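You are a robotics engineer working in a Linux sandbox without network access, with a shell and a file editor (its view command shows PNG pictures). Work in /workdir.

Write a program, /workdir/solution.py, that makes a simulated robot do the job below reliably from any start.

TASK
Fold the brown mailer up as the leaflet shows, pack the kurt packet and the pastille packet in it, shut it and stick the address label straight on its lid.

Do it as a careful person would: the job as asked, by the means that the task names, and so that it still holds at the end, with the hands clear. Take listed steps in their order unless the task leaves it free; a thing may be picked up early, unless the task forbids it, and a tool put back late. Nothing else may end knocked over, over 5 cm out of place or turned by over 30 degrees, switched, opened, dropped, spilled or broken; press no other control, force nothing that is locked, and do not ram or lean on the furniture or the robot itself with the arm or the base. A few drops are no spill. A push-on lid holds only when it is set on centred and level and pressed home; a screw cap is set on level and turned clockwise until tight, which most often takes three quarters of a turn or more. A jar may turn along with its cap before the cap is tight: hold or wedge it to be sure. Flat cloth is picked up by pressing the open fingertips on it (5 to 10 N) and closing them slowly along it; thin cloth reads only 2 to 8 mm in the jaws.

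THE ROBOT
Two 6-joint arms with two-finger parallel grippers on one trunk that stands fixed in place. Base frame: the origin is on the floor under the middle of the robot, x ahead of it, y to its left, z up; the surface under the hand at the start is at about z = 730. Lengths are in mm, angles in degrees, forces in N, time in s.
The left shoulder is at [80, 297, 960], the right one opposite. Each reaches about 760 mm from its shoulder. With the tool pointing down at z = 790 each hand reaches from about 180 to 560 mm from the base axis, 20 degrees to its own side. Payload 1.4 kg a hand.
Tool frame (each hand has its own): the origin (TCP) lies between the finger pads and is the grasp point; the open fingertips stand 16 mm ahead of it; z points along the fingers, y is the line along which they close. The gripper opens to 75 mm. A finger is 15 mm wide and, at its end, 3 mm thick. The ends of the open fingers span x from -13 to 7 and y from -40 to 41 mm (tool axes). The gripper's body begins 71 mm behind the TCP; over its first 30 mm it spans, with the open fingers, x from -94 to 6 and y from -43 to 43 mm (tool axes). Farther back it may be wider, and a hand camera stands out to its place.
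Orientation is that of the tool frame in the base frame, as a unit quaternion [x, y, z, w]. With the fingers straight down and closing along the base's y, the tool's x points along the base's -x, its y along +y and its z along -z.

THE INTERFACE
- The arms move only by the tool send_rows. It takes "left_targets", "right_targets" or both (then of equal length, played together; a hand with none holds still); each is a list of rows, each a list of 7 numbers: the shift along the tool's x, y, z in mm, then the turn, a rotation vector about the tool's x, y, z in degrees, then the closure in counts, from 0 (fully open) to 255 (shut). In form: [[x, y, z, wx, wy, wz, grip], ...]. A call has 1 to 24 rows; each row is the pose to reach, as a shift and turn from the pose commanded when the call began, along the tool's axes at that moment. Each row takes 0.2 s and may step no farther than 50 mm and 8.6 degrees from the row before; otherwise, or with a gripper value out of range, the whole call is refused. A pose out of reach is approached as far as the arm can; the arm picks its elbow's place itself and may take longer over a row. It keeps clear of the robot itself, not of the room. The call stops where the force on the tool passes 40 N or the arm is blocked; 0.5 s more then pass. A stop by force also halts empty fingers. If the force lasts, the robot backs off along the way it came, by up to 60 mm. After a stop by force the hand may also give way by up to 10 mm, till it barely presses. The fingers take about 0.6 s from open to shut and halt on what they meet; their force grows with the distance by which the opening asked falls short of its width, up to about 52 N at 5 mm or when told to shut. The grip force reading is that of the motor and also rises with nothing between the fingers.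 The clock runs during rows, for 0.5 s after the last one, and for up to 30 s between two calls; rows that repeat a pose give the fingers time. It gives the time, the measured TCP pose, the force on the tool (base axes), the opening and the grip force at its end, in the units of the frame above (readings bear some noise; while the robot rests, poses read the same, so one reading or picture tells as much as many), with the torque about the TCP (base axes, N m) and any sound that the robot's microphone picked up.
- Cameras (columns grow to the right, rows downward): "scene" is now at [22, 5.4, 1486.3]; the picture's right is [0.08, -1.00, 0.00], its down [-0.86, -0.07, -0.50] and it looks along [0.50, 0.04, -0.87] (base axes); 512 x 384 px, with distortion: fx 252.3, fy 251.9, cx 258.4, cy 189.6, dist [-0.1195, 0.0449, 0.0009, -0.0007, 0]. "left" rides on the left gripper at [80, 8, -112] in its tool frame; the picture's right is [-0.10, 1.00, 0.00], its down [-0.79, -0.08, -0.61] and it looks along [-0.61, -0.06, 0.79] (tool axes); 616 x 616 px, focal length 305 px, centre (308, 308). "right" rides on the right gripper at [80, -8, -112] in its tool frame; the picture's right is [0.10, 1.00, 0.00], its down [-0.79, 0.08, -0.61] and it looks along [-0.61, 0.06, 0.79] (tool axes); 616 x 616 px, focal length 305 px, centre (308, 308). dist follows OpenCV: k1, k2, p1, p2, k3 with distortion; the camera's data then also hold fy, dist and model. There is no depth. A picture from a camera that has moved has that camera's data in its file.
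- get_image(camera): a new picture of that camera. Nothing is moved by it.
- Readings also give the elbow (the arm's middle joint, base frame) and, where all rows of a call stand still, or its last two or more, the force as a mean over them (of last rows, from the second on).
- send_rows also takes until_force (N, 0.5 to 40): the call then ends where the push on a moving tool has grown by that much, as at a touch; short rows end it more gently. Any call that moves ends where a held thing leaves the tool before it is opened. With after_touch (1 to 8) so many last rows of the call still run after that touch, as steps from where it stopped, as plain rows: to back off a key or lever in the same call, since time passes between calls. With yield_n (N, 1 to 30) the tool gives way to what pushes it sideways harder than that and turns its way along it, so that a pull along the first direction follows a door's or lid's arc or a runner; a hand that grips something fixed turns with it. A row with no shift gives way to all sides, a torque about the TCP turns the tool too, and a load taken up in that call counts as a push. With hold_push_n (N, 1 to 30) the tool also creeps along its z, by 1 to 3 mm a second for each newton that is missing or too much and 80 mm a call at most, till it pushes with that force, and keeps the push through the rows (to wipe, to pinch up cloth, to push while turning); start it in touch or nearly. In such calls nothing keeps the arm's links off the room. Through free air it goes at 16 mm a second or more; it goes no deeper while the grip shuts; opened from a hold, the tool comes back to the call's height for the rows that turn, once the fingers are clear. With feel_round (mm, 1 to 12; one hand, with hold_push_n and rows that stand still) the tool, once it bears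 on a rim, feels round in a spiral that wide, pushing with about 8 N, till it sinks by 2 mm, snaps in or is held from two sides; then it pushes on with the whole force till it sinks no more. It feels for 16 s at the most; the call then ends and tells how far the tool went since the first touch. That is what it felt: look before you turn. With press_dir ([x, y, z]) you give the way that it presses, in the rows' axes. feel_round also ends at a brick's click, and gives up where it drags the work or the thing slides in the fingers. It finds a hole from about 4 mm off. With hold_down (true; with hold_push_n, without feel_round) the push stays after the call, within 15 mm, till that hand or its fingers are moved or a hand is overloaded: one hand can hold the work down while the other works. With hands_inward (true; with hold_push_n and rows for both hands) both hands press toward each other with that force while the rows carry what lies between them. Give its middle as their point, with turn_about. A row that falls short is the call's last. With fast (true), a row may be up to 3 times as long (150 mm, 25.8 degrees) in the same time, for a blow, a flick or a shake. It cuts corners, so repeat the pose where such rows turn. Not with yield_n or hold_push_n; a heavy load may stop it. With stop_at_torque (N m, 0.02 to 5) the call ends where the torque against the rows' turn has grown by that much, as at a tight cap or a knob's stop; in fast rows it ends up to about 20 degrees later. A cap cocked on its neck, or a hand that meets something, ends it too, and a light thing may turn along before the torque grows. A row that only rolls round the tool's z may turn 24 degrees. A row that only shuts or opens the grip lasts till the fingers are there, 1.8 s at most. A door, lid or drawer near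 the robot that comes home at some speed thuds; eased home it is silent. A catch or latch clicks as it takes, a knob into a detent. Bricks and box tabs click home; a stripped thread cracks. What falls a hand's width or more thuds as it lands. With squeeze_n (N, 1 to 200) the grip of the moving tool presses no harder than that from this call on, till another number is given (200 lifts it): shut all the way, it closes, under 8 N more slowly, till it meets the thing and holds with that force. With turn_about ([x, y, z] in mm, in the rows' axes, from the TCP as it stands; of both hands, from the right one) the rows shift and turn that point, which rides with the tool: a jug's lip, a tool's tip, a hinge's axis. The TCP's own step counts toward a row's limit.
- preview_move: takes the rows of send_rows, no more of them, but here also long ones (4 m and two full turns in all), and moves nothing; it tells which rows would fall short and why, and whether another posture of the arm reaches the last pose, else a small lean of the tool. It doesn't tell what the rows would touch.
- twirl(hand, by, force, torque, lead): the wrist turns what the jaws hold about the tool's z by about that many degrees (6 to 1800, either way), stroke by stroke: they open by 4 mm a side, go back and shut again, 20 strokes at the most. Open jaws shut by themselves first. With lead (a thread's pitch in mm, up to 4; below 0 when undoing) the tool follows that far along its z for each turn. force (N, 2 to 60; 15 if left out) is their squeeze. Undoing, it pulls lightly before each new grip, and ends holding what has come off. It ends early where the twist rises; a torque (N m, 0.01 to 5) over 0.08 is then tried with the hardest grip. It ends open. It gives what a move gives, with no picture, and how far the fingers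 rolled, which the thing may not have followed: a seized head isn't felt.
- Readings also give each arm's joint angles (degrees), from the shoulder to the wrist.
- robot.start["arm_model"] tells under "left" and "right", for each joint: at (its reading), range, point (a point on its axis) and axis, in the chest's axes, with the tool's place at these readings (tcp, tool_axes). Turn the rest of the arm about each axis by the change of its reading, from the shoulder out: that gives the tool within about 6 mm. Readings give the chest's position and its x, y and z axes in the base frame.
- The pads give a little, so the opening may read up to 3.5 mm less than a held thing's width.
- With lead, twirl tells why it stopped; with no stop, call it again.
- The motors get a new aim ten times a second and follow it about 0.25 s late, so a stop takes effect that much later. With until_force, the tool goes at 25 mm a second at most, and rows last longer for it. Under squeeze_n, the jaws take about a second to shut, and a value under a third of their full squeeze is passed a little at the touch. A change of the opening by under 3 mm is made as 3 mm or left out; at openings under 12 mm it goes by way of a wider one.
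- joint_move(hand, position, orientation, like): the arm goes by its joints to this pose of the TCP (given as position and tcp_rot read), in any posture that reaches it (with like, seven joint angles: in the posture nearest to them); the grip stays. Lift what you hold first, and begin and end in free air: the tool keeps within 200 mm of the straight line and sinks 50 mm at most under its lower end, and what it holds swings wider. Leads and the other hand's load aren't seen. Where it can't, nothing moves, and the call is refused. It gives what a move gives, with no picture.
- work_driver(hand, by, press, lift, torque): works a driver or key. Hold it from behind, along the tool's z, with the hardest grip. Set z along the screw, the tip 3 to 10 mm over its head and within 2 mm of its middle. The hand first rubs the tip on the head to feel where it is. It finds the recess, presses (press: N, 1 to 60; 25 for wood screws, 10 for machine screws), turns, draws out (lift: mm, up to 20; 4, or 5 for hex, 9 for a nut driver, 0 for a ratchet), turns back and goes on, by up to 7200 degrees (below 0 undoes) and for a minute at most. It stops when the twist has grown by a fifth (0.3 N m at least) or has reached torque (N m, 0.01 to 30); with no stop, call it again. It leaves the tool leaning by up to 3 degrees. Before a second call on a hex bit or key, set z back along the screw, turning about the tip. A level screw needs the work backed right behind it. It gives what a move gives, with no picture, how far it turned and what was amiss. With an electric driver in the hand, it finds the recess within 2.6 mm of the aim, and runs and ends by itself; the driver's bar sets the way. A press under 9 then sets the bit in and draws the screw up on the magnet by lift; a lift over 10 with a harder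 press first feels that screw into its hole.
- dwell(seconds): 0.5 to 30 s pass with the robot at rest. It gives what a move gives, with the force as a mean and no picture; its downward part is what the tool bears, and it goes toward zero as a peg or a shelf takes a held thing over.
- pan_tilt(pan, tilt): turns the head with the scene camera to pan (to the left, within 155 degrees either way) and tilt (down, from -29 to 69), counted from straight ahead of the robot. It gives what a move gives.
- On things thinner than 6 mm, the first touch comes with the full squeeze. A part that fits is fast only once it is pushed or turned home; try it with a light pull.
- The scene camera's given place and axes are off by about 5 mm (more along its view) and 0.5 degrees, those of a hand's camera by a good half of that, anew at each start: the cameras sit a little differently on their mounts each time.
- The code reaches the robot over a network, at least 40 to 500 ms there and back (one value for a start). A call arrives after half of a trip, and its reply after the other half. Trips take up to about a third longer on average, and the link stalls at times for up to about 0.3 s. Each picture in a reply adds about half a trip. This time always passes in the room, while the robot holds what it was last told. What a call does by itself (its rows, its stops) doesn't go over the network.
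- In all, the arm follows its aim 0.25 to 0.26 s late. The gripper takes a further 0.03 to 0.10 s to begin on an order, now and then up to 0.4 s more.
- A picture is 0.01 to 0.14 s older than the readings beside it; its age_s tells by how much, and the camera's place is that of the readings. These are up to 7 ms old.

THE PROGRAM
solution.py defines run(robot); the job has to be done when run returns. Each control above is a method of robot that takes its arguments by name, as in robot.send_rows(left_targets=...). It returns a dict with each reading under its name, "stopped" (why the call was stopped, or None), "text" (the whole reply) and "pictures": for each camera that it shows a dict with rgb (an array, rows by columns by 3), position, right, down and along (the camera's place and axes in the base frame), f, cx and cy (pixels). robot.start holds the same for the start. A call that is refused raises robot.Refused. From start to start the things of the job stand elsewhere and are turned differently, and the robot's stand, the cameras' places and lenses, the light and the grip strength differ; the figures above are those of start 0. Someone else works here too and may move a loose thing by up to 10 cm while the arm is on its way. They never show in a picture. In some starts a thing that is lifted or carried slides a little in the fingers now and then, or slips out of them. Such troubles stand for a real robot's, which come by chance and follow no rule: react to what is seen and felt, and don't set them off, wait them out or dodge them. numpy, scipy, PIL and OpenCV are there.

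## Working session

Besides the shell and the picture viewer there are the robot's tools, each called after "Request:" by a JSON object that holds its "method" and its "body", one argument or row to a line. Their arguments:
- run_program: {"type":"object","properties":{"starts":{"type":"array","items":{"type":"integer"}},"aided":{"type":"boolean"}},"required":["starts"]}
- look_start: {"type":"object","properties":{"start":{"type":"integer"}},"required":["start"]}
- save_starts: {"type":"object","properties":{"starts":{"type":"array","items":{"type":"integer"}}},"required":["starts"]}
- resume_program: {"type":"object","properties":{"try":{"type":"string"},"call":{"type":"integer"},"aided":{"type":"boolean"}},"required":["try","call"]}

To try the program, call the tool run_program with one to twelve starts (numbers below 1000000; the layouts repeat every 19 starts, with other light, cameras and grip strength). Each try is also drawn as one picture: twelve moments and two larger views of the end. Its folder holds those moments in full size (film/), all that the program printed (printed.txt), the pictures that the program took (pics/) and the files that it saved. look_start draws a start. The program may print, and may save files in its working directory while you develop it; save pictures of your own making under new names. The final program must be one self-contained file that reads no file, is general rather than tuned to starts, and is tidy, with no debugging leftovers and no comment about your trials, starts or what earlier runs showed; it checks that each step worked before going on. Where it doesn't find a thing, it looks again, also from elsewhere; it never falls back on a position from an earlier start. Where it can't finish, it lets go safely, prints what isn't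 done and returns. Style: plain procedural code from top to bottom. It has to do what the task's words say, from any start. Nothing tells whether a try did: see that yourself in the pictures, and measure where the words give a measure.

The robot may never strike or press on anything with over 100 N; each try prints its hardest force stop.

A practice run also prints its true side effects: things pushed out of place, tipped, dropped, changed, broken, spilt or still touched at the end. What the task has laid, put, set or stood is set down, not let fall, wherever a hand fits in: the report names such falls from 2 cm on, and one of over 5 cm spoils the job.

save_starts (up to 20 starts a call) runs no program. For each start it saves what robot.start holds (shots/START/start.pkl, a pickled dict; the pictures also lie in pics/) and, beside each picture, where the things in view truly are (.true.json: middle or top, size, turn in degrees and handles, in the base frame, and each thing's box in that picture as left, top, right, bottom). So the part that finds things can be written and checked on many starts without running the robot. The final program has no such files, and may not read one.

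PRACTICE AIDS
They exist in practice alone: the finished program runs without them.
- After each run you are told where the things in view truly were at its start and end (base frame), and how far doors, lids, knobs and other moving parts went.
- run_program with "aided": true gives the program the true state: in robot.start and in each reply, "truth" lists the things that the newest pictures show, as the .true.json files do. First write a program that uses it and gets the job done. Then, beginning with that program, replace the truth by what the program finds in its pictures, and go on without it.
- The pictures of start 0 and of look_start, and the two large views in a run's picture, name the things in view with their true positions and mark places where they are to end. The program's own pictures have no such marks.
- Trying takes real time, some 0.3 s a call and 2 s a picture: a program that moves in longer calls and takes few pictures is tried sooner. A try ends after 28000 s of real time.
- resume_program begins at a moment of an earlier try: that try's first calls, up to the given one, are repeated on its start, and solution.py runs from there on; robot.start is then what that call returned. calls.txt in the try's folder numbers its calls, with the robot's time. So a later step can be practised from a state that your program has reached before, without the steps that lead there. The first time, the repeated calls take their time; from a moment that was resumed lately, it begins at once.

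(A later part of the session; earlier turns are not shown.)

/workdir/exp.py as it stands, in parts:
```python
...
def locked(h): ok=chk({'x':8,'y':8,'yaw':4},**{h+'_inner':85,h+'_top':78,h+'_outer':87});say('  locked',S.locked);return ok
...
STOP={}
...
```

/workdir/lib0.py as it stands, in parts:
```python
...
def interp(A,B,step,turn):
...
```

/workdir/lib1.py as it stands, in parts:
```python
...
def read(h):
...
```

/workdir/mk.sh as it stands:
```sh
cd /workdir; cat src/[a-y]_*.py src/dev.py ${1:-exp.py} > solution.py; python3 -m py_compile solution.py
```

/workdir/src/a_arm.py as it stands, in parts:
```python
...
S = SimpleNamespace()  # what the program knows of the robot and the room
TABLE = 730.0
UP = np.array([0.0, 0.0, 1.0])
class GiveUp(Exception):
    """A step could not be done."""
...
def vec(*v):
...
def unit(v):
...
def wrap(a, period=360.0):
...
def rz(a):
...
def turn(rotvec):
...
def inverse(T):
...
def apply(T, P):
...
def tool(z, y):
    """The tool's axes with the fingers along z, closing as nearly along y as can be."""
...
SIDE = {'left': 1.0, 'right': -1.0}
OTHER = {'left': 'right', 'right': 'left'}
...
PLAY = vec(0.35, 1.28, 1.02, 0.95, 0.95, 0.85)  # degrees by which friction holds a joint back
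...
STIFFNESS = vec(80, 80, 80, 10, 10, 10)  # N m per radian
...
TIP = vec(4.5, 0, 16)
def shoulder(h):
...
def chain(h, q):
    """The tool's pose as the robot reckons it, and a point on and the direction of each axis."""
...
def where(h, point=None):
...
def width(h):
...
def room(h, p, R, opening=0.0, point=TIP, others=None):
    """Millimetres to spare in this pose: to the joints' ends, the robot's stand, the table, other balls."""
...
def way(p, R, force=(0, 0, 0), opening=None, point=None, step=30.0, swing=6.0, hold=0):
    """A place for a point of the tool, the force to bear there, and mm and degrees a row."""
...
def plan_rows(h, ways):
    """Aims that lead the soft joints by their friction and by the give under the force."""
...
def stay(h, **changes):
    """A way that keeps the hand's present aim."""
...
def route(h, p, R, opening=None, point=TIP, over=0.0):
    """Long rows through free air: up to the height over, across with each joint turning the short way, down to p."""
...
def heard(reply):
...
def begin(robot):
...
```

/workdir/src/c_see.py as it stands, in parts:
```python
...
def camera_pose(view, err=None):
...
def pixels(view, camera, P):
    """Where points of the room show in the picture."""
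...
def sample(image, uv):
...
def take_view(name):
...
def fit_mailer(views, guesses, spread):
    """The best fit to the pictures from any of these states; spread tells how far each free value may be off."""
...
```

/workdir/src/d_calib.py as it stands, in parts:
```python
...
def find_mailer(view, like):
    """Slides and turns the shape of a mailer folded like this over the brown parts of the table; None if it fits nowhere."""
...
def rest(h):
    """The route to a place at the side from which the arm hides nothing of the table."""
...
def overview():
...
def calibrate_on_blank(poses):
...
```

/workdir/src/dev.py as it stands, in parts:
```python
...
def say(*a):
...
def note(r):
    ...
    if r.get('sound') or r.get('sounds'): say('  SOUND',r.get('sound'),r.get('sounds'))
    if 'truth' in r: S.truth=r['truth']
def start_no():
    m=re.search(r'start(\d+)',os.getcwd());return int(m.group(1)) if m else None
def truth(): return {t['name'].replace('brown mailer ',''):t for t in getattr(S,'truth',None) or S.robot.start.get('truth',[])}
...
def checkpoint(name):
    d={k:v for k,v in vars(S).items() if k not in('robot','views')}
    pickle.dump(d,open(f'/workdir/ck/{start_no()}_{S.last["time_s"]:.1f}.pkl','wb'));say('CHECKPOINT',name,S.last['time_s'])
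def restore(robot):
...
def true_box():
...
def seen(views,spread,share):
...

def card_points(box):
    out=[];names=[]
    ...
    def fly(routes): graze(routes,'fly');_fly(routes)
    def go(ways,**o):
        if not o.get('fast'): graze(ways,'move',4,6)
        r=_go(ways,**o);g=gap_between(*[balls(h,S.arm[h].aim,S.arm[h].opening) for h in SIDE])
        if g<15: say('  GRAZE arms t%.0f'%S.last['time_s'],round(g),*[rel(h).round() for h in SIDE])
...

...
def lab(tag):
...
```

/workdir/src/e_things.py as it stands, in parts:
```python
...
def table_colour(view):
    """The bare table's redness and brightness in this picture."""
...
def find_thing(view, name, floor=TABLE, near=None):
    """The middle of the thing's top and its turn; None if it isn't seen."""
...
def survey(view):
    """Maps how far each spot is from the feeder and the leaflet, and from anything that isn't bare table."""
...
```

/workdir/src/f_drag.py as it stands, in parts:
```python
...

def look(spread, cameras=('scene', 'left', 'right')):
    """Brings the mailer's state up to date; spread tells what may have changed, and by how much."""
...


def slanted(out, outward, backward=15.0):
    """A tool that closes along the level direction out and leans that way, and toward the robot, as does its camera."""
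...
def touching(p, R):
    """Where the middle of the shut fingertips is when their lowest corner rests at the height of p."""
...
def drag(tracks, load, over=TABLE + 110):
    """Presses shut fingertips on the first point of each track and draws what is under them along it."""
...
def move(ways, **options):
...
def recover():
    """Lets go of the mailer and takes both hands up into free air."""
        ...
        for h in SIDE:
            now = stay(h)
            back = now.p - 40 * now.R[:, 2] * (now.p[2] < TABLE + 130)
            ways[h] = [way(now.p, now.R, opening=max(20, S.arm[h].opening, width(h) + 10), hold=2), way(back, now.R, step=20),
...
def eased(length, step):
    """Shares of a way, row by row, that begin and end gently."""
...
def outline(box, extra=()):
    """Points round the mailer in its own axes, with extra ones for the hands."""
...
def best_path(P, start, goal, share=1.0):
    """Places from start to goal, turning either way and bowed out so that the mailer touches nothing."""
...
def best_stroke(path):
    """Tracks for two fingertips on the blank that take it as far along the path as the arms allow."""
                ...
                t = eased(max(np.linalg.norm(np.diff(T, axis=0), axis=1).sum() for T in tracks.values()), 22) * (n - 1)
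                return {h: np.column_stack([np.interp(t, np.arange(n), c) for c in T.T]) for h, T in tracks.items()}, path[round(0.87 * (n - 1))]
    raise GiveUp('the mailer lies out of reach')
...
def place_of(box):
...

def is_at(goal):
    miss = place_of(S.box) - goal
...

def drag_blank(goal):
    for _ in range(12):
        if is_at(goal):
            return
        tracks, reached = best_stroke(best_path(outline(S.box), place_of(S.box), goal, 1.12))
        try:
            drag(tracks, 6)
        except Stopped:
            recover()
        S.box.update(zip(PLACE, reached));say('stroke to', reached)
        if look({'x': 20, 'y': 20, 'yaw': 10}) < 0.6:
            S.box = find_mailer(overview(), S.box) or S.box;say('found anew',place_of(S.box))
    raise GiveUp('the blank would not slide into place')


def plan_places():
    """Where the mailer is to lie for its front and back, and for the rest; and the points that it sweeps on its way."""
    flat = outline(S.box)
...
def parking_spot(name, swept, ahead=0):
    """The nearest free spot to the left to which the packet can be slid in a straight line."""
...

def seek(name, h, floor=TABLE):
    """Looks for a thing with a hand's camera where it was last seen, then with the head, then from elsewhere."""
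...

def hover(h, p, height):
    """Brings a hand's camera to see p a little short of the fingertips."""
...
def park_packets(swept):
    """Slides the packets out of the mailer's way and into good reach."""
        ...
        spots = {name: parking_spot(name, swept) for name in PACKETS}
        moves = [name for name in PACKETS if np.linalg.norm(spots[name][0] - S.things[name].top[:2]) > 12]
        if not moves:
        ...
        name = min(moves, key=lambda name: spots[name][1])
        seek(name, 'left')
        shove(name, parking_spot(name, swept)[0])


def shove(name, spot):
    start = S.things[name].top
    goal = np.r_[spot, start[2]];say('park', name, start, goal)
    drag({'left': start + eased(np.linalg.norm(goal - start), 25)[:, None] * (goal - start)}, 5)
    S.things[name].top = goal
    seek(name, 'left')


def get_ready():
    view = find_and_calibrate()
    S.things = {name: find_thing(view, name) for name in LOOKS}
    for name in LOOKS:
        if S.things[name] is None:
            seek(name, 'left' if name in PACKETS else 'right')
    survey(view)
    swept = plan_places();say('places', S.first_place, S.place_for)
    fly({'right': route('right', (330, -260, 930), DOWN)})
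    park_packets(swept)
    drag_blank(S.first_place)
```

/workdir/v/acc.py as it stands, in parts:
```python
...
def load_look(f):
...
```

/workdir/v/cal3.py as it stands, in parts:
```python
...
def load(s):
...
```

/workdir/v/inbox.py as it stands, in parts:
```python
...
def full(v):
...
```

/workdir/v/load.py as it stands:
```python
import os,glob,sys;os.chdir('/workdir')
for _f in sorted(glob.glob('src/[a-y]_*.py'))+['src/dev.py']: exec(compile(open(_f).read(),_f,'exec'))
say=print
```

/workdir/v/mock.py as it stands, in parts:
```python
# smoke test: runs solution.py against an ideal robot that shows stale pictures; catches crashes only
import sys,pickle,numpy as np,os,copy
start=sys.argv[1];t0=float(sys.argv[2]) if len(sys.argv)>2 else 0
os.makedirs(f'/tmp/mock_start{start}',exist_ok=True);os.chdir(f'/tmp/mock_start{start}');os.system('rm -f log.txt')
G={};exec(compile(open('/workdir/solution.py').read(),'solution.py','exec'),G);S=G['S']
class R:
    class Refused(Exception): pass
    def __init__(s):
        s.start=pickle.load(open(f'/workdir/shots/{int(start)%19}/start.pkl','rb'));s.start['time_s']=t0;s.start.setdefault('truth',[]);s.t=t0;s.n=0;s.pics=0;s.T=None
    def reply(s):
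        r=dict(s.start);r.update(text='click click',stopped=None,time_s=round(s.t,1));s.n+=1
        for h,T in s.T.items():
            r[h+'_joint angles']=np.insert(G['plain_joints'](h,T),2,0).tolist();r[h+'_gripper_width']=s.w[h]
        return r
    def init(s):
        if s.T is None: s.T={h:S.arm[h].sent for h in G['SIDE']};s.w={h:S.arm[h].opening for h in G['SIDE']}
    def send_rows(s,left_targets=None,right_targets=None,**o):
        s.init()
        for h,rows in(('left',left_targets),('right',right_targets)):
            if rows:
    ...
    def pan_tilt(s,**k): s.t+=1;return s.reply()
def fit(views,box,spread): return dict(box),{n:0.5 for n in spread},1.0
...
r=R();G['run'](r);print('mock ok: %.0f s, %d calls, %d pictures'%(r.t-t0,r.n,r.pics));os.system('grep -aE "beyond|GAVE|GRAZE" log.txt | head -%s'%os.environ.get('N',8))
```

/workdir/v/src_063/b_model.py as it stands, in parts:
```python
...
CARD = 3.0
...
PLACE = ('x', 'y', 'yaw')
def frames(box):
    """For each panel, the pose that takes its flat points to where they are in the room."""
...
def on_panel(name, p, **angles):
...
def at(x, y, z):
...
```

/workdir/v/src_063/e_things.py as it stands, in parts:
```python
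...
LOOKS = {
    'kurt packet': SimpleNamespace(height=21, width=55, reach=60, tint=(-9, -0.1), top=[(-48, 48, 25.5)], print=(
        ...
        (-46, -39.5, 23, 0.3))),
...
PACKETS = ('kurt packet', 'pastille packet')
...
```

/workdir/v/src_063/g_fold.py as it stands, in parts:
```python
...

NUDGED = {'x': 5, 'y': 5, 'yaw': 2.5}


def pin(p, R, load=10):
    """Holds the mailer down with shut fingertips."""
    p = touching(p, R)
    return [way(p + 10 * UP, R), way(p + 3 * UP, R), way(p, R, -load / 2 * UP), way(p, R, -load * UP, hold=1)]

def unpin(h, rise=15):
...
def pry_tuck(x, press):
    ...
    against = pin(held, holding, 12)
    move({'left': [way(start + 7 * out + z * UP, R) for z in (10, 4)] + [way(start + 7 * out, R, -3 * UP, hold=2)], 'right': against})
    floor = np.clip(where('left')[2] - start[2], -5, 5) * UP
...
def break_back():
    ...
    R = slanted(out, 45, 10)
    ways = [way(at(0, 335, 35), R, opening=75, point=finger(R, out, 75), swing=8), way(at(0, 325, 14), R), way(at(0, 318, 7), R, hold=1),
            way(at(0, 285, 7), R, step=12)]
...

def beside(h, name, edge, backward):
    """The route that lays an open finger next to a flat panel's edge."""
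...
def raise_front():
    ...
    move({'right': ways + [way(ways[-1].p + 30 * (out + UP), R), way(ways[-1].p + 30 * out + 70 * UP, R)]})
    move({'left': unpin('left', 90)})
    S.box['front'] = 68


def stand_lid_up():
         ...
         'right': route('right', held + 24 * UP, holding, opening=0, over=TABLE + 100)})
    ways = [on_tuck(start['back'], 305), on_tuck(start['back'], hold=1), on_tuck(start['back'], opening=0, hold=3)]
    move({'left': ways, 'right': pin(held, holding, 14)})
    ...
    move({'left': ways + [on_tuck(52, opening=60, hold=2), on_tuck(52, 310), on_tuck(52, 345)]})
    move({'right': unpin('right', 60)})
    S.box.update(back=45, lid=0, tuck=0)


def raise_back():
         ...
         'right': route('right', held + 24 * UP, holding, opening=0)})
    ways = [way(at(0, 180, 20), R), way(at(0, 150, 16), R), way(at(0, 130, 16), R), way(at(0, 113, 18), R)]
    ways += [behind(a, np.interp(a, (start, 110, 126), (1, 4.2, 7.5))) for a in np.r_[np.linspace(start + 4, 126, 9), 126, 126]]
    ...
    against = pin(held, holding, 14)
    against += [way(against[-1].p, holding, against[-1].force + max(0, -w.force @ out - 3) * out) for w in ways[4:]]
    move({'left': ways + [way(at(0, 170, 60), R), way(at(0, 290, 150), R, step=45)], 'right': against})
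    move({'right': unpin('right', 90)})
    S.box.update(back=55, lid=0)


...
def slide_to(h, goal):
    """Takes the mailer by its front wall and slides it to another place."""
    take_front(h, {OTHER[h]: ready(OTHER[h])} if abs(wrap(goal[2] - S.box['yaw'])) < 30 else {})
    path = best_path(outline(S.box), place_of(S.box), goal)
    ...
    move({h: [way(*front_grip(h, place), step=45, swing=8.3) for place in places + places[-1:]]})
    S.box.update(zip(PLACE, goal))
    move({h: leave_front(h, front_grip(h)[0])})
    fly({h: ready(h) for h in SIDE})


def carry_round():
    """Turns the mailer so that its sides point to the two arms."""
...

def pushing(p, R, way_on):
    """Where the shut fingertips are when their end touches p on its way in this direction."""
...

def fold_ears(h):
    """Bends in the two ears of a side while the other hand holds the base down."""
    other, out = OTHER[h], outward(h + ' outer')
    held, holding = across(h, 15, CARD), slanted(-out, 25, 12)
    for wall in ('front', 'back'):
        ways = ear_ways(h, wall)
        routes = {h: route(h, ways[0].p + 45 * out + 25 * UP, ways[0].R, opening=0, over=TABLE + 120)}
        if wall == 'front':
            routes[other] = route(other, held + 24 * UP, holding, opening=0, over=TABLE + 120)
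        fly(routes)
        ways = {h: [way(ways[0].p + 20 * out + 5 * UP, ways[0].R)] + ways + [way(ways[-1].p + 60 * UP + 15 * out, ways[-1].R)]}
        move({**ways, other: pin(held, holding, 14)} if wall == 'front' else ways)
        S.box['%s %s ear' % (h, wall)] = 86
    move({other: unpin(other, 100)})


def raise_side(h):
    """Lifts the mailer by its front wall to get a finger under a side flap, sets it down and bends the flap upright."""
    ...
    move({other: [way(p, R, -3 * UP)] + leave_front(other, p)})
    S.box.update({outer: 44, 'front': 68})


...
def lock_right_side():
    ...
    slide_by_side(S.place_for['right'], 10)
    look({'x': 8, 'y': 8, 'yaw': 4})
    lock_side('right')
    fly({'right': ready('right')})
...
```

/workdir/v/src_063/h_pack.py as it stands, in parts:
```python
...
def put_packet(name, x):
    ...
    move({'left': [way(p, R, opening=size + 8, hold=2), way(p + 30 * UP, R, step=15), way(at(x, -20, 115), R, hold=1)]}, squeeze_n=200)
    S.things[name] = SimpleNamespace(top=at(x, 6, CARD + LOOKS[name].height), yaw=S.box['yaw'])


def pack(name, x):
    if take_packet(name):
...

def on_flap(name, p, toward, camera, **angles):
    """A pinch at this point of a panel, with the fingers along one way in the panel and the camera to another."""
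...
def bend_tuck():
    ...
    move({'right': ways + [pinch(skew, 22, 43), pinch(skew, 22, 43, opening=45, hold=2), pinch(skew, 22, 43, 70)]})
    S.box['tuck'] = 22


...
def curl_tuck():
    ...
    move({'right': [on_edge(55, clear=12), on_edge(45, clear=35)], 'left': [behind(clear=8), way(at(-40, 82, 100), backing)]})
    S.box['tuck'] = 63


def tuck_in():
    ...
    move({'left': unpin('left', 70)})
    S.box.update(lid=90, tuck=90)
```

```bash
cd /workdir; cat v/mock.py; python3 - <<'E'
def sub(f,a,b):
    s=open(f).read();assert s.count(a)==1,(f,a,s.count(a));open(f,'w').write(s.replace(a,b))
def cut(f,a,b,new):
    s=open(f).read();i=s.index(a);j=s.index(b,i) if b else len(s);open(f,'w').write(s[:i]+new+s[j:])
f='src/f_drag.py'
cut(f,'def look(spread','def slanted','''def look(*guesses, **spread):
    """Brings the mailer's state up to date. Each guess holds angles that may have come about; spread widens its place."""
    loose = [name for name in ('front', 'back') if 4 < S.box[name] < 80]
    spread = {'x': 6, 'y': 6, 'yaw': 3, **dict.fromkeys(loose, 4), **{name: 6 for guess in guesses for name in guess}, **spread}
    guesses = [{**S.box, **guess} for guess in guesses or [{}]]
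    move({h: stay(h, hold=1) for h in SIDE})
    views = [take_view(name) for name in ('scene', 'left', 'right')]
    S.box, share = fit_mailer(views, guesses, spread);seen(views, spread, share)
    if share < 0.55:
        recover()
        views = [overview()]
        found = [box for box in (find_mailer(views[0], guess) for guess in guesses) if box]
        if not found:
            raise GiveUp('the mailer is not where or as it should be')
        S.box, share = fit_mailer(views, found, spread);seen(views, spread, share)


''')
cut(f,'def drag_blank','def plan_places','''def drag_blank(goal):
    for _ in range(12):
        if is_at(goal):
            return
        beyond = vec(0, 0, np.clip(wrap(goal[2] - S.box['yaw']), -3, 3))
        tracks, reached = best_stroke(best_path(outline(S.box), place_of(S.box), goal + beyond, 1.15))
        try:
            drag(tracks, 6)
        except Stopped:
            recover()
        S.box.update(zip(PLACE, reached));say('stroke to', reached)
        look(x=20, y=20, yaw=10)
    if not is_at(goal, 2):
        raise GiveUp('the blank would not slide into place')


''')
cut(f,'def is_at','def drag_blank','''def is_at(goal, leeway=1.0):
    miss = place_of(S.box) - goal
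    return np.hypot(*miss[:2]) < 15 * leeway and abs(wrap(miss[2])) < 5 * leeway


''')
sub(f,"path[round(0.87 * (n - 1))]","path[round(0.75 * (n - 1))]")
cut(f,'def seek(','def hover','''def seek(name, h):
    """Looks for a thing with a hand's camera where it was last seen, else with the head, turned ever farther toward it."""
    for attempt in range(4):
        last = S.things.get(name)
        aim = vec(430, 330 * SIDE[h], TABLE) if last is None else last.top
        hover(h, aim + (15 * attempt, -10 * attempt * SIDE[h], 0), 140 + 30 * attempt)
        found = find_thing(take_view(h), name, near=None if last is None else last.top)
        if found:
            S.things[name] = found;say('  found',name,found.top,found.yaw,'%.2f'%found.score,[truth().get(name.replace('label','address label'),{}).get(k) for k in('centre','yaw')])
            return found
        fly({h: rest(h)})
        if attempt:
            heard(S.robot.pan_tilt(pan=(attempt - 1) * 15 * SIDE[h], tilt=58))
        S.things[name] = find_thing(take_view('scene'), name) or last;say('  not seen',name,S.things[name])
    raise GiveUp('the %s was not found' % name)


''')
cut(f,'def shove(',None,'''def shove(name, spot):
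    """Pushes a packet to this spot with the tips of the half-open fingers."""
    packet = S.things[name]
    on = unit(np.r_[spot - packet.top[:2], 0]);say('park', name, packet.top, spot)
    start = np.r_[packet.top[:2], TABLE + 6] - (abs(on @ rz(packet.yaw)) @ (28, 53, 0) + 24) * on
    end = np.r_[spot, TABLE + 6] - 38 * on

    def pusher(p, side, angle):
        R = turn(unit(np.cross(p - shoulder('left'), UP)) * angle) @ tool(-UP, side * np.cross(on, UP))
        return touching(p, R) + 23 * abs(R[2, 1]) * UP, R

    def cost(p, side, angle):
        return abs(angle) + 3 * max(0, 12 - min(room('left', q + z * UP, R, 44) for q, R in [pusher(p, side, angle)] for z in (0, 70)))

    def best_angle(p, side):
        return min(range(-20, 46, 5), key=lambda angle: cost(p, side, angle))

    side = min((1, -1), key=lambda side: sum(cost(p, side, best_angle(p, side)) for p in (start, end)))
    angles = [best_angle(p, side) for p in (start, end)]
    track = [pusher(start + (end - start) * t, side, np.interp(t, (0, 1), angles)) for t in eased(np.linalg.norm(end - start), 18)]
    (p, R), (last, turned) = track[0], track[-1]
    try:
        fly({'left': route('left', p + 45 * UP, R, opening=44, over=TABLE + 110)})
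        move({'left': [way(p + 15 * UP, R), way(p, R, step=8)] + [way(*pose_there, step=45) for pose_there in track[1:] + track[-1:]]
              + [way(last - 15 * on, turned), way(last - 15 * on + 60 * UP, turned)]})
    except Stopped:
        recover()
    packet.top = np.r_[spot, packet.top[2]]
    seek(name, 'left')


def get_ready():
    calibrate_on_blank(far_poses)
    S.things = {name: find_thing(S.overview, name) for name in LOOKS}
    for name in LOOKS:
        if S.things[name] is None:
            seek(name, 'left' if name in PACKETS else 'right')
    survey(S.overview)
    swept = plan_places();say('places', S.first_place, S.place_for)
    park_packets(swept)
    drag_blank(S.first_place)
    calibrate_on_blank(working_poses);set_gauge()
    drag_blank(S.first_place)
''')
sub(f,"np.linalg.norm(spots[name][0] - S.things[name].top[:2]) > 12]","np.linalg.norm(spots[name][0] - S.things[name].top[:2]) > 20]")
sub(f,"""        seek(name, 'left')
        shove(name, parking_spot(name, swept)[0])""","""        spot = parking_spot(name, swept)[0] if seek(name, 'left') else None
        if np.linalg.norm(spot - S.things[name].top[:2]) > 10:
            shove(name, spot)""".replace("spot = parking_spot(name, swept)[0] if seek(name, 'left') else None","seek(name, 'left')\n        spot = parking_spot(name, swept)[0]"))

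f='src/g_fold.py'
sub(f,"NUDGED = {'x': 5, 'y': 5, 'yaw': 2.5}\n\n\n","")
sub(f,"    return [way(p + 10 * UP, R), way(p + 3 * UP, R), way(p, R, -load / 2 * UP), way(p, R, -load * UP, hold=1)]",
"""    return [way(p + z * UP, R) for z in (10, 4, 0)] + [way(p, R, -press * UP) for press in (2, (2 * load + 6) / 5, (4 * load + 2) / 5, load, load)]""")
sub(f,"""    move({'left': [way(start + 7 * out + z * UP, R) for z in (10, 4)] + [way(start + 7 * out, R, -3 * UP, hold=2)], 'right': against})""",
"""    move({'left': [way(start + 7 * out + z * UP, R) for z in (10, 4, 0)] + [way(start + 7 * out, R, -3 * UP, hold=2)], 'right': against})""")
cut(f,"    ways = [way(at(0, 335, 35), R, opening=75","def beside",'''    edge = on_panel('tuck', (0, 308, 0), back=1, lid=6, tuck=1) if S.box['lid'] < 3 else on_panel('tuck', (0, 308, 0))
    below = edge - min(20, 0.5 * (edge[2] - TABLE)) * UP
    ways = [way(below + 27 * out + 28 * UP, R, opening=75, point=finger(R, out, 75), swing=8), way(below + 17 * out + 7 * UP, R),
            way(below + 10 * out, R, hold=1), way(below - 5 * out, R, step=8), way(below - 25 * out + 8 * UP, R, 0.5 * UP, step=10)]
    for a in (9, 14, 20, 27, 34, 41, 48, 48, 48, 36, 24, 14):
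        ways.append(way(on_panel('tuck', (0, 280, 0), back=max(a, S.box['back']), lid=8, tuck=0), R, 1.2 * UP))
    move({'left': ways + [way(ways[-1].p + 50 * out, R), way(ways[-1].p + 50 * out + 30 * UP, R, opening=0, point=TIP)]})


def tuck_height():
    return on_panel('tuck', (0, 308, 0))[2] - TABLE


def lift_lid_end(least):
    """Creases the blank's back so far that the tuck stands this high off the table."""
    out = outward('tuck')
    for x, press in ((0, 1.8), (-25, 2.6), (25, 1.3), (0, 2.2), (-25, 3.2), (25, 1.8), (0, 2.6), (0, 1.5)):
        try:
            if tuck_height() > 13:
                R, held, holding = slanted(out, 45, 10), at(0, 20, CARD), slanted(-out, 35, 12)
                fly({'left': route('left', at(0, 365, 90), R, opening=75, over=TABLE + 130),
                     'right': route('right', held + 24 * UP, holding, opening=0, over=TABLE + 100)})
                move({'right': pin(held, holding, 12)})
                break_back()
            elif pry_tuck(x, press):
                break_back()
            move({'right': unpin('right', 60)})
        except Stopped:
            recover()
        look({'back': 12, 'lid': 6}, {'back': 1, 'lid': 3}, x=10, y=10)
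        if tuck_height() > least:
            return
        if not is_at(S.first_place, 2) and tuck_height() < 35:
            drag_blank(S.first_place)
    raise GiveUp('the lid could not be lifted off the table')


''')
sub(f,"""    now = stay(h)
    move({h: way(now.p - far * outward(name), now.R, step=12, hold=1)})""","""    now, out = stay(h), outward(name)
    move({h: [way(now.p - 18 * out + UP, now.R, step=9), way(now.p - far * out + 5 * UP, now.R, step=9, hold=1)]})""")
sub(f,"    move({'left': unpin('left', 90)})\n    S.box['front'] = 68\n","    move({'left': unpin('left', 90)})\n")
sub(f,"    move({'right': unpin('right', 60)})\n    S.box.update(back=45, lid=0, tuck=0)\n","    move({'right': unpin('right', 60)})\n")
sub(f,"    S.box.update(back=55, lid=0)\n","")
sub(f,"""    ways = [on_tuck(start['back'], 305), on_tuck(start['back'], hold=1), on_tuck(start['back'], opening=0, hold=3)]""","""    ways = [on_tuck(start['back'], 305), on_tuck(start['back'], hold=1), on_tuck(start['back'], opening=0, hold=3)]""")
sub(f,"""    ways = [way(at(0, 180, 20), R), way(at(0, 150, 16), R), way(at(0, 130, 16), R), way(at(0, 113, 18), R)]""","""    ways = [way(at(0, y, z), R) for y, z in ((200, 24), (180, 20), (165, 18), (150, 16), (140, 16), (130, 16), (121, 17), (113, 18))]""")
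sub(f,"for w in ways[4:]]","for w in ways[8:]]")
sub(f,"""    take_front(h, {OTHER[h]: ready(OTHER[h])} if abs(wrap(goal[2] - S.box['yaw'])) < 30 else {})""","""    take_front(h, {OTHER[h]: ready(OTHER[h])} if abs(wrap(goal[2] - S.box['yaw'])) < 30 else {})""")
sub(f,"""    S.box.update(zip(PLACE, goal))
    move({h: leave_front""","""    S.box.update(zip(PLACE, goal))
    move({h: leave_front""")
cut(f,"def fold_ears(h)","def raise_side",'''def fold_ears(h):
    """Bends in those ears of a side that still stand out while the other hand holds the base down."""
    other, out = OTHER[h], outward(h + ' outer')
    held, holding = across(h, 15, CARD), slanted(-out, 25, 12)
    for k, wall in enumerate(wall for wall in ('front', 'back') if S.box['%s %s ear' % (h, wall)] < 60):
        ways = ear_ways(h, wall)
        routes = {h: route(h, ways[0].p + 45 * out + 25 * UP, ways[0].R, opening=0, over=TABLE + 120)}
        fly(routes if k else {**routes, other: route(other, held + 24 * UP, holding, opening=0, over=TABLE + 120)})
        ways = [way(ways[0].p + 20 * out + 5 * UP, ways[0].R, hold=0 if k else 2)] + ways + [way(ways[-1].p + 60 * UP + 15 * out, ways[-1].R)]
        move({h: ways} if k else {h: ways, other: pin(held, holding, 14)})
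    move({other: unpin(other, 100)})


''')
sub(f,"    S.box.update({outer: 44, 'front': 68})\n","")
sub(f,"""    look({'x': 8, 'y': 8, 'yaw': 4})
    lock_side""","""    look(x=8, y=8, yaw=4)
    lock_side""")
f='src/dev.py'
sub(f,"    if 'truth' in r: S.truth=r['truth']\ndef start_no","    if 'truth' in r: S.truth=r['truth']\n    record(r)\ndef start_no")
open(f,'a').write('''
import sys
def set_gauge():
    if truth().get('brown mailer'): S.gauge=frames(true_box())['base']@inverse(frames(S.box)['base']);say('gauge',place_of(S.box),place_of(true_box()))
def record(r):
    S.rec=r
_go0=go
def go(ways,**o):
    ok=_go0(ways,**o);m=truth().get('brown mailer')
    if not m or not hasattr(S,'box') or not S.box: return ok
    f=sys._getframe(1)
    while f.f_code.co_name in('move','go','fly'): f=f.f_back
    B=inverse(frames(true_box())['base'])@getattr(S,'gauge',np.eye(4));A=angles();old=getattr(S,'old_angles',{});S.old_angles=A
    I=lambda v:','.join('%d'%round(x) for x in v)
    open('trace.txt','a').write('%.1f %s%s %s box %s,%d,%d %s\\n'%(S.last['time_s'],f.f_code.co_name,'' if ok else ' STOP',' '.join('%s %s o%s f%s w%d'%(h[0].upper(),I(apply(B,where(h))),I(B[:3,:3]@(where(h)-stay(h).p)),I(B[:3,:3]@S.last[h+'_ft_force']),width(h)) for h in ways),I(m['centre']),m['yaw'],m.get('tilt',0),' '.join('%s%d'%(k,A.get(k,0)) for k in sorted(set(A)|set(old)) if abs(A.get(k,0)-old.get(k,0))>0)))
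    return ok
''')
E
```

```text
# smoke test: runs solution.py against an ideal robot that shows stale pictures; catches crashes only
import sys,pickle,numpy as np,os,copy
start=sys.argv[1];t0=float(sys.argv[2]) if len(sys.argv)>2 else 0
os.makedirs(f'/tmp/mock_start{start}',exist_ok=True);os.chdir(f'/tmp/mock_start{start}');os.system('rm -f log.txt')
G={};exec(compile(open('/workdir/solution.py').read(),'solution.py','exec'),G);S=G['S']
class R:
    class Refused(Exception): pass
    def __init__(s):
        s.start=pickle.load(open(f'/workdir/shots/{int(start)%19}/start.pkl','rb'));s.start['time_s']=t0;s.start.setdefault('truth',[]);s.t=t0;s.n=0;s.pics=0;s.T=None
    def reply(s):
        r=dict(s.start);r.update(text='click click',stopped=None,time_s=round(s.t,1));s.n+=1
        for h,T in s.T.items():
            r[h+'_joint angles']=np.insert(G['plain_joints'](h,T),2,0).tolist();r[h+'_gripper_width']=s.w[h]
        return r
    def init(s):
        if s.T is None: s.T={h:S.arm[h].sent for h in G['SIDE']};s.w={h:S.arm[h].opening for h in G['SIDE']}
    def send_rows(s,left_targets=None,right_targets=None,**o):
        s.init()
        for h,rows in(('left',left_targets),('right',right_targets)):
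            if rows:
                assert len(rows)<=24;r=np.array(rows[-1],float);s.T[h]=s.T[h]@G['pose'](r[:3],G['turn'](r[3:6]));s.w[h]=max(51 if o.get('squeeze_n')==25 or (s.w[h]==51 and r[6]==255) else 3,75*(1-r[6]/255));n=len(rows)
        s.t+=.2*n+.7;return s.reply()
    def get_image(s,camera):
        s.init();s.t+=.15;s.pics+=1;p=dict(s.start['pictures'][camera])
        if camera!='scene':
            C=s.T[camera]@S.mount[camera];p.update(position=C[:3,3],right=C[:3,0],down=C[:3,1],along=C[:3,2])
        return {'pictures':{camera:p}}
    def joint_move(s,**k): s.t+=1.2;return s.reply()
    def dwell(s,seconds): s.init();s.t+=seconds;return s.reply()
    def pan_tilt(s,**k): s.t+=1;return s.reply()
def fit(views,box,spread): return dict(box),{n:0.5 for n in spread},1.0
G['fit_mailer_real']=G['fit_mailer']
_fb=G['find_blank']
def fb(v):
    b=_fb(v);G['fit_mailer']=fit;return b
G['find_blank']=fb
if t0: G['fit_mailer']=fit
G['true_box']=lambda:dict(S.box)
_ft=G['find_thing']
def ft(view,name,floor=730,near=None):
    if name in getattr(S,'things',{}) and S.things[name]: return S.things[name]
    t=pickle.load(open('/workdir/v/layouts.pkl','rb'))[int(start)%19][name.replace('label','address label')]
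    return G['SimpleNamespace'](top=np.r_[t['centre'][:2],730+G['LOOKS'][name].height],yaw=t['yaw'])
G['find_thing']=ft
G['truth']=lambda _t=G['truth']:{**{n:{'centre':[0,0,0],'yaw':0} for n in G['PACKETS']},**_t()}  # clicks
G['tuck_height']=lambda _t=G['tuck_height']:_t()+30
G['calibrate']=lambda views,box:(box,[1])
G['checkpoint']=lambda name:G['say']('GRAZE ---- done',name,S.last['time_s'])
r=R();G['run'](r);print('mock ok: %.0f s, %d calls, %d pictures'%(r.t-t0,r.n,r.pics));os.system('grep -aE "beyond|GAVE|GRAZE" log.txt | head -%s'%os.environ.get('N',8))
```

```bash
cd /workdir; cat > v/t5.py <<'E'
exec(open('/workdir/v/acc.py').read().split("if __name__")[0])
np.set_printoptions(precision=2)
for f in sorted(glob.glob('runs/063_start203/look1[678].pkl')+glob.glob('runs/063_start205/look1[89].pkl')+glob.glob('runs/063_start205/look20.pkl')+glob.glob('runs/062*/look*.pkl')[:0]):
    V,S.box,t,_=load_look(f);v=V[0];bare=table_colour(v)[0];card=np.nanmedian(sample(v.red,pixels(v,camera_pose(v),on_panel('lid',np.insert(np.mgrid[-70:71:10,140:240:10].reshape(2,-1).T,2,3,axis=1)))))
    red=sample(v.red,pixels(v,camera_pose(v),on_panel('base',np.insert(np.mgrid[-80:81:4,-35:56:4].reshape(2,-1).T,2,23,axis=1))))
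    print(f[-20:],'card %.2f'%(card-bare),np.percentile(red-bare,[2,10,20,50,80,90,98]),np.histogram((red-bare)/(card-bare),[-9,.3,.5,.7,1,1.3,1.5,1.7,2,9])[0]*16)
E
python3 v/t5.py
```

```text
_start203/look16.pkl card 0.41 [0.53 0.56 0.58 0.62 0.67 0.71 0.78] [   0    0    0    0  336 6304 6432 1888  128]
_start203/look17.pkl card 0.40 [-0.11  0.02  0.06  0.61  0.7   0.75  0.88] [4480  288  192  224  352 1936 4192 2784  640]
_start203/look18.pkl card 0.42 [-0.2   0.02  0.07  0.73  1.78  2.08  2.47] [4512  400  112  176  304  720 1024 1392 6448]
_start205/look18.pkl card 0.24 [0.58 0.71 0.74 0.85 0.93 0.97 1.11] [    0     0     0     0     0     0     0     0 15088]
_start205/look19.pkl card 0.24 [-0.06  0.05  0.1   0.8   0.95  1.02  1.21] [2208 1184  672  592  192  144  208  624 9264]
_start205/look20.pkl card 0.25 [-0.05  0.06  0.09  0.91  1.67  1.92  2.41] [2320 1312  464  512  448  288   96   48 9072]
```

```bash
cd /workdir; python3 - <<'E'
def sub(f,a,b):
    s=open(f).read();assert s.count(a)==1,(f,a,s.count(a));open(f,'w').write(s.replace(a,b))
def cut(f,a,b,new):
    s=open(f).read();i=s.index(a);j=s.index(b,i) if b else len(s);open(f,'w').write(s[:i]+new+s[j:])
f='src/h_pack.py'
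cut(f,'def pack(name','def on_flap','''def redness_inside():
    """The redness over the mailer's floor, beyond that of the table, in squares of 4 mm."""
    view, spots = take_view('scene'), np.insert(np.mgrid[-80:81:4, -35:56:4].reshape(2, -1).T, 2, 23, axis=1)
    return sample(view.red, pixels(view, camera_pose(view), on_panel('base', spots))) - table_colour(view)[0]


def pack_both():
    """Lays the packets side by side in the mailer; the pale one and the red one must then show on its brown floor."""
    floor = np.median(redness_inside())
    for name, x, change in zip(PACKETS, (-29, 33), (-0.33, 0.45)):
        for _ in range(4):
            try:
                if take_packet(name):
                    put_packet(name, x)
                else:
                    move({'left': stay('left', opening=75, hold=2)}, squeeze_n=200)
            except Stopped:
                recover()
            fly({'left': [way(at(-200, -40, 130), stay('left').R, step=60)]})
            look()
            area = 16 * ((redness_inside() - floor) / change > 1).sum();say('  area', name, area, truth().get(name))
            if area > 2200:
                S.things[name] = SimpleNamespace(top=at(x, 6, CARD + LOOKS[name].height), yaw=S.box['yaw'])
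                break
        else:
            raise GiveUp('the %s is not in the mailer' % name)


''')
sub(f,"    S.things[name] = SimpleNamespace(top=at(x, 6, CARD + LOOKS[name].height), yaw=S.box['yaw'])\n\n\ndef redness","\n\ndef redness")
sub(f,"    S.box['tuck'] = 22\n","")
sub(f,"    S.box['tuck'] = 63\n","")
sub(f,"    S.box.update(lid=90, tuck=90)\n","    fly({h: ready(h) for h in SIDE})\n")
f='src/g_fold.py'
sub(f,"""    S.box.update(zip(PLACE, goal))
    move({h: leave_front(h, front_grip(h)[0])})
""","""    S.box.update(zip(PLACE, goal))
    move({h: leave_front(h, front_grip(h)[0])})
""")
cut(f,"def carry_round():","def pushing",'''def bring_to(h, goal):
    """Slides the mailer to this place till a look shows it there."""
    for _ in range(4):
        before = dict(zip(PLACE, place_of(S.box)))
        try:
            slide_to(h, goal)
        except Stopped:
            recover()
        look({**dict(zip(PLACE, goal)), 'front': 69}, before, x=12, y=12, yaw=6)
        if is_at(goal, 1.3):
            return
    raise GiveUp('the mailer would not slide into place')


def carry_round():
    """Turns the mailer so that its sides point to the two arms."""
    R = front_grip('left')[1]
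    fly({'right': rest('right'), 'left': [way(at(0, 290, 150), stay('left').R), way(at(-20, 280, 255), R, step=45, swing=14),
                                          way(at(-35, 170, 255), R, step=60), way(at(-35, -40, 130), R, step=70)]})
    bring_to('left', S.place_for['right'])


''')
open('src/j_run.py','w').write('''

# ---------------------------------------------------------------- the job

def attempt(step, expected, least, tries=3, **spread):
    """Does a step, after which these angles are expected, till a look shows that none is less than its least."""
    for _ in range(tries):
        before = {name: S.box[name] for name in expected}
        try:
            step()
        except Stopped:
            recover()
        look(expected, before, **spread)
        if all(S.box[name] >= angle for name, angle in least.items()):
            return True
        say('  FAILED', {name: round(S.box[name]) for name in least})
    return False


def insist(done, trouble):
    if not done:
        raise GiveUp(trouble)


def front_wall_up():
    for least in (52, 62, 68):
        lift_lid_end(least)
        if attempt(raise_front, {'front': 68}, {'front': 55}, 1 + (least == 68), lid=3):
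            return
    raise GiveUp('the front wall stays down')


def back_wall_up():
    insist(attempt(stand_lid_up, {'back': 38, 'lid': 5}, {'back': 26}, tuck=2), 'the lid stays down')
    insist(attempt(raise_back, {'back': 47, 'lid': 2}, {'back': 39}, tuck=2) or S.box['back'] > 33, 'the back wall stays down')


def ears_and_side_up(h):
    ears, outer = [h + ' front ear', h + ' back ear'], h + ' outer'
    insist(attempt(lambda: fold_ears(h), {**dict.fromkeys(ears, 87), 'front': 52, 'back': 34}, dict.fromkeys(ears, 60)), 'an ear stays out')
    S.box.update(dict.fromkeys(ears, 87))
    insist(attempt(lambda: raise_side(h), {outer: 39, 'front': 68, 'back': 39}, {outer: 24}, x=8, y=8), 'a side wall stays down')


def lock(h, step):
    for _ in range(3):
        before = dict(S.box)
        try:
            step()
        except Stopped:
            recover()
        names = [h + ' outer', h + ' top', h + ' inner', 'front', 'back']
        loose = (68, 42) if h == 'left' else (87, 89)
        look(*(dict(zip(names, angles)) for angles in ((90, 85, 93, 87, 89), (50, 33, 70, *loose), [before[name] for name in names])), x=8, y=8, yaw=4)
        if h in S.locked and S.box[h + ' outer'] > 80:
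            S.box.update(zip(names, (90, 85, 93, 87, 89)))
            return
        S.locked.discard(h);say('  FAILED lock')
    raise GiveUp('a side wall would not lock')


def wings_and_tuck():
    wings = ['left wing', 'right wing']
    insist(attempt(lambda: (fold_wings(), bend_tuck()), {**dict.fromkeys(wings, 87), 'lid': 41, 'tuck': 21}, {**dict.fromkeys(wings, 70), 'lid': 30},
                   1, x=8, y=8, yaw=4), 'the wings are not between the walls')
    S.box.update(dict.fromkeys(wings, 87))


def tuck_curled():
    insist(attempt(curl_tuck, {'tuck': 61, 'lid': 37}, {'tuck': 45}), 'the tuck stays straight')


def lid_shut():
    insist(attempt(tuck_in, {'lid': 90, 'tuck': 89}, {'lid': 84, 'tuck': 75}, 1, x=8, y=8, yaw=4), 'the lid is not shut')


def label_on():
    lid = lid_top()
    lay_label(lid, take_label(lid))
    fly({h: ready(h) for h in SIDE})
    look(x=8, y=8)
    press_label()
    fly({h: rest(h) for h in SIDE});lab('end')
''')
open('exp.py','w').write('''
STEPS=[('ready',get_ready),('front',front_wall_up),('back',back_wall_up),('carry',carry_round),('sideR',lambda:ears_and_side_up('right')),
 ('shift',lambda:bring_to('right',S.place_for['left'])),('sideL',lambda:ears_and_side_up('left')),('lockL',lambda:lock('left',lock_left_side)),('lockR',lambda:lock('right',lock_right_side)),
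 ('pack',pack_both),('wings',wings_and_tuck),('curl',tuck_curled),('shut',lid_shut),('label',label_on)]
TRACE={}
STOP={}
def work():
    for k,(name,f) in enumerate(STEPS):
        if k<getattr(S,'stage',0): continue
        S.trace=TRACE.get(name,0);S.only=None
        f();S.stage=k+1;checkpoint(name);say('   ',str(angles()).replace("'",'').replace(': ',''))
        if STOP.get(start_no())==name: return
def run(robot):
    begin(robot);restore(robot)
    try: work()
    except (GiveUp,robot.Refused) as e: say('GAVE UP',e,S.last['time_s'],S.last.get('stopped'))
''')
f='v/mock.py'
cut(f,"def fit(views","G['true_box']","""def fit(views,guesses,spread):
    b=dict(guesses[0])
    if spread.get('x')==20: b.update({n:b[n]+.9*G['wrap'](g-b[n]) for n,g in zip(G['PLACE'],S.first_place)} if np.abs(G['wrap'](G['place_of'](b)-S.first_place)).max()<40 else {})
    return b,1.0
G['fit_mailer']=fit
LAY=pickle.load(open('/workdir/v/layouts.pkl','rb'))[int(start)%19]
def cal(poses):
    if not getattr(S,'box',None): S.box=G['flat_blank'](*LAY['brown mailer']['centre'][:2],LAY['brown mailer']['yaw'])
    S.overview=G['overview']()
    for k,pair in enumerate(zip(*map(poses,G['SIDE']))): G['fly']({h:G['route'](h,p,R,opening=75,over=730+(0 if k else 150))+[G['way'](p,R,hold=1)] for h,(p,R) in zip(G['SIDE'],pair)})
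    G['overview']()
G['calibrate_on_blank']=cal
import itertools;cnt=itertools.count()
G['redness_inside']=lambda:np.full(900,(0,-1,1)[min(next(cnt),2)])
""")
sub(f,"G['tuck_height']=lambda _t=G['tuck_height']:_t()+30\nG['calibrate']=lambda views,box:(box,[1])\n","")
f='src/dev.py'
sub(f,"    d={k:v for k,v in vars(S).items() if k not in('robot','views')}","    d={k:v for k,v in vars(S).items() if k not in('robot','views','rounds','overview','fits','found','rec')};d['last']={k:v for k,v in S.last.items() if k!='pictures'}")
sub(f,"        r=_go(ways,**o);g=","""        for h,W in ways.items():
            rows=plan_rows(h,W if isinstance(W,list) else [W]);w=max((friction_reading(h,a.aim),i) for i,a in enumerate(rows))
            if w[0]>24: say('  GRAZE friction t%.0f'%S.last['time_s'],sys._getframe(3).f_code.co_name,h,round(w[0]),rows[w[1]].aim.round())
        r=_go(ways,**o);g=""")
sub(f,"def card_points(box):","""def friction_reading(h,q):
    T,P,axes=chain(h,q);J=np.linalg.inv(np.hstack([np.cross(axes,T[:3,3]-P)/1000,axes]))[:3]*STIFFNESS*np.radians(PLAY)
    return np.linalg.norm(J@np.array(np.meshgrid(*[[-1,1]]*6)).reshape(6,-1),axis=0).max()
def card_points(box):""")
E
sh mk.sh; for s in 6 17 8; do N=300 python3 v/mock.py $s 2>&1| awk '/beyond|GAVE|mock|arms|stand$|Error|File|friction/' | cut -c1-150; done
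```

```text
  File "/workdir/v/mock.py", line 54, in <module>
    r=R();G['run'](r);print('mock ok: %.0f s, %d calls, %d pictures'%(r.t-t0,r.n,r.pics));os.system('grep -aE "beyond|GAVE|GRAZE" log.txt | head -%s'%
  File "solution.py", line 2156, in run
  File "solution.py", line 2152, in work
  File "solution.py", line 1231, in get_ready
  File "solution.py", line 1186, in park_packets
  File "solution.py", line 1150, in seek
AttributeError: 'types.SimpleNamespace' object has no attribute 'score'
  File "/workdir/v/mock.py", line 54, in <module>
    r=R();G['run'](r);print('mock ok: %.0f s, %d calls, %d pictures'%(r.t-t0,r.n,r.pics));os.system('grep -aE "beyond|GAVE|GRAZE" log.txt | head -%s'%
  File "solution.py", line 2156, in run
  File "solution.py", line 2152, in work
  File "solution.py", line 1231, in get_ready
  File "solution.py", line 1186, in park_packets
  File "solution.py", line 1150, in seek
AttributeError: 'types.SimpleNamespace' object has no attribute 'score'
  File "/workdir/v/mock.py", line 54, in <module>
    r=R();G['run'](r);print('mock ok: %.0f s, %d calls, %d pictures'%(r.t-t0,r.n,r.pics));os.system('grep -aE "beyond|GAVE|GRAZE" log.txt | head -%s'%
  File "solution.py", line 2156, in run
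  File "solution.py", line 2152, in work
  File "solution.py", line 1231, in get_ready
  File "solution.py", line 1186, in park_packets
  File "solution.py", line 1150, in seek
AttributeError: 'types.SimpleNamespace' object has no attribute 'score'
```

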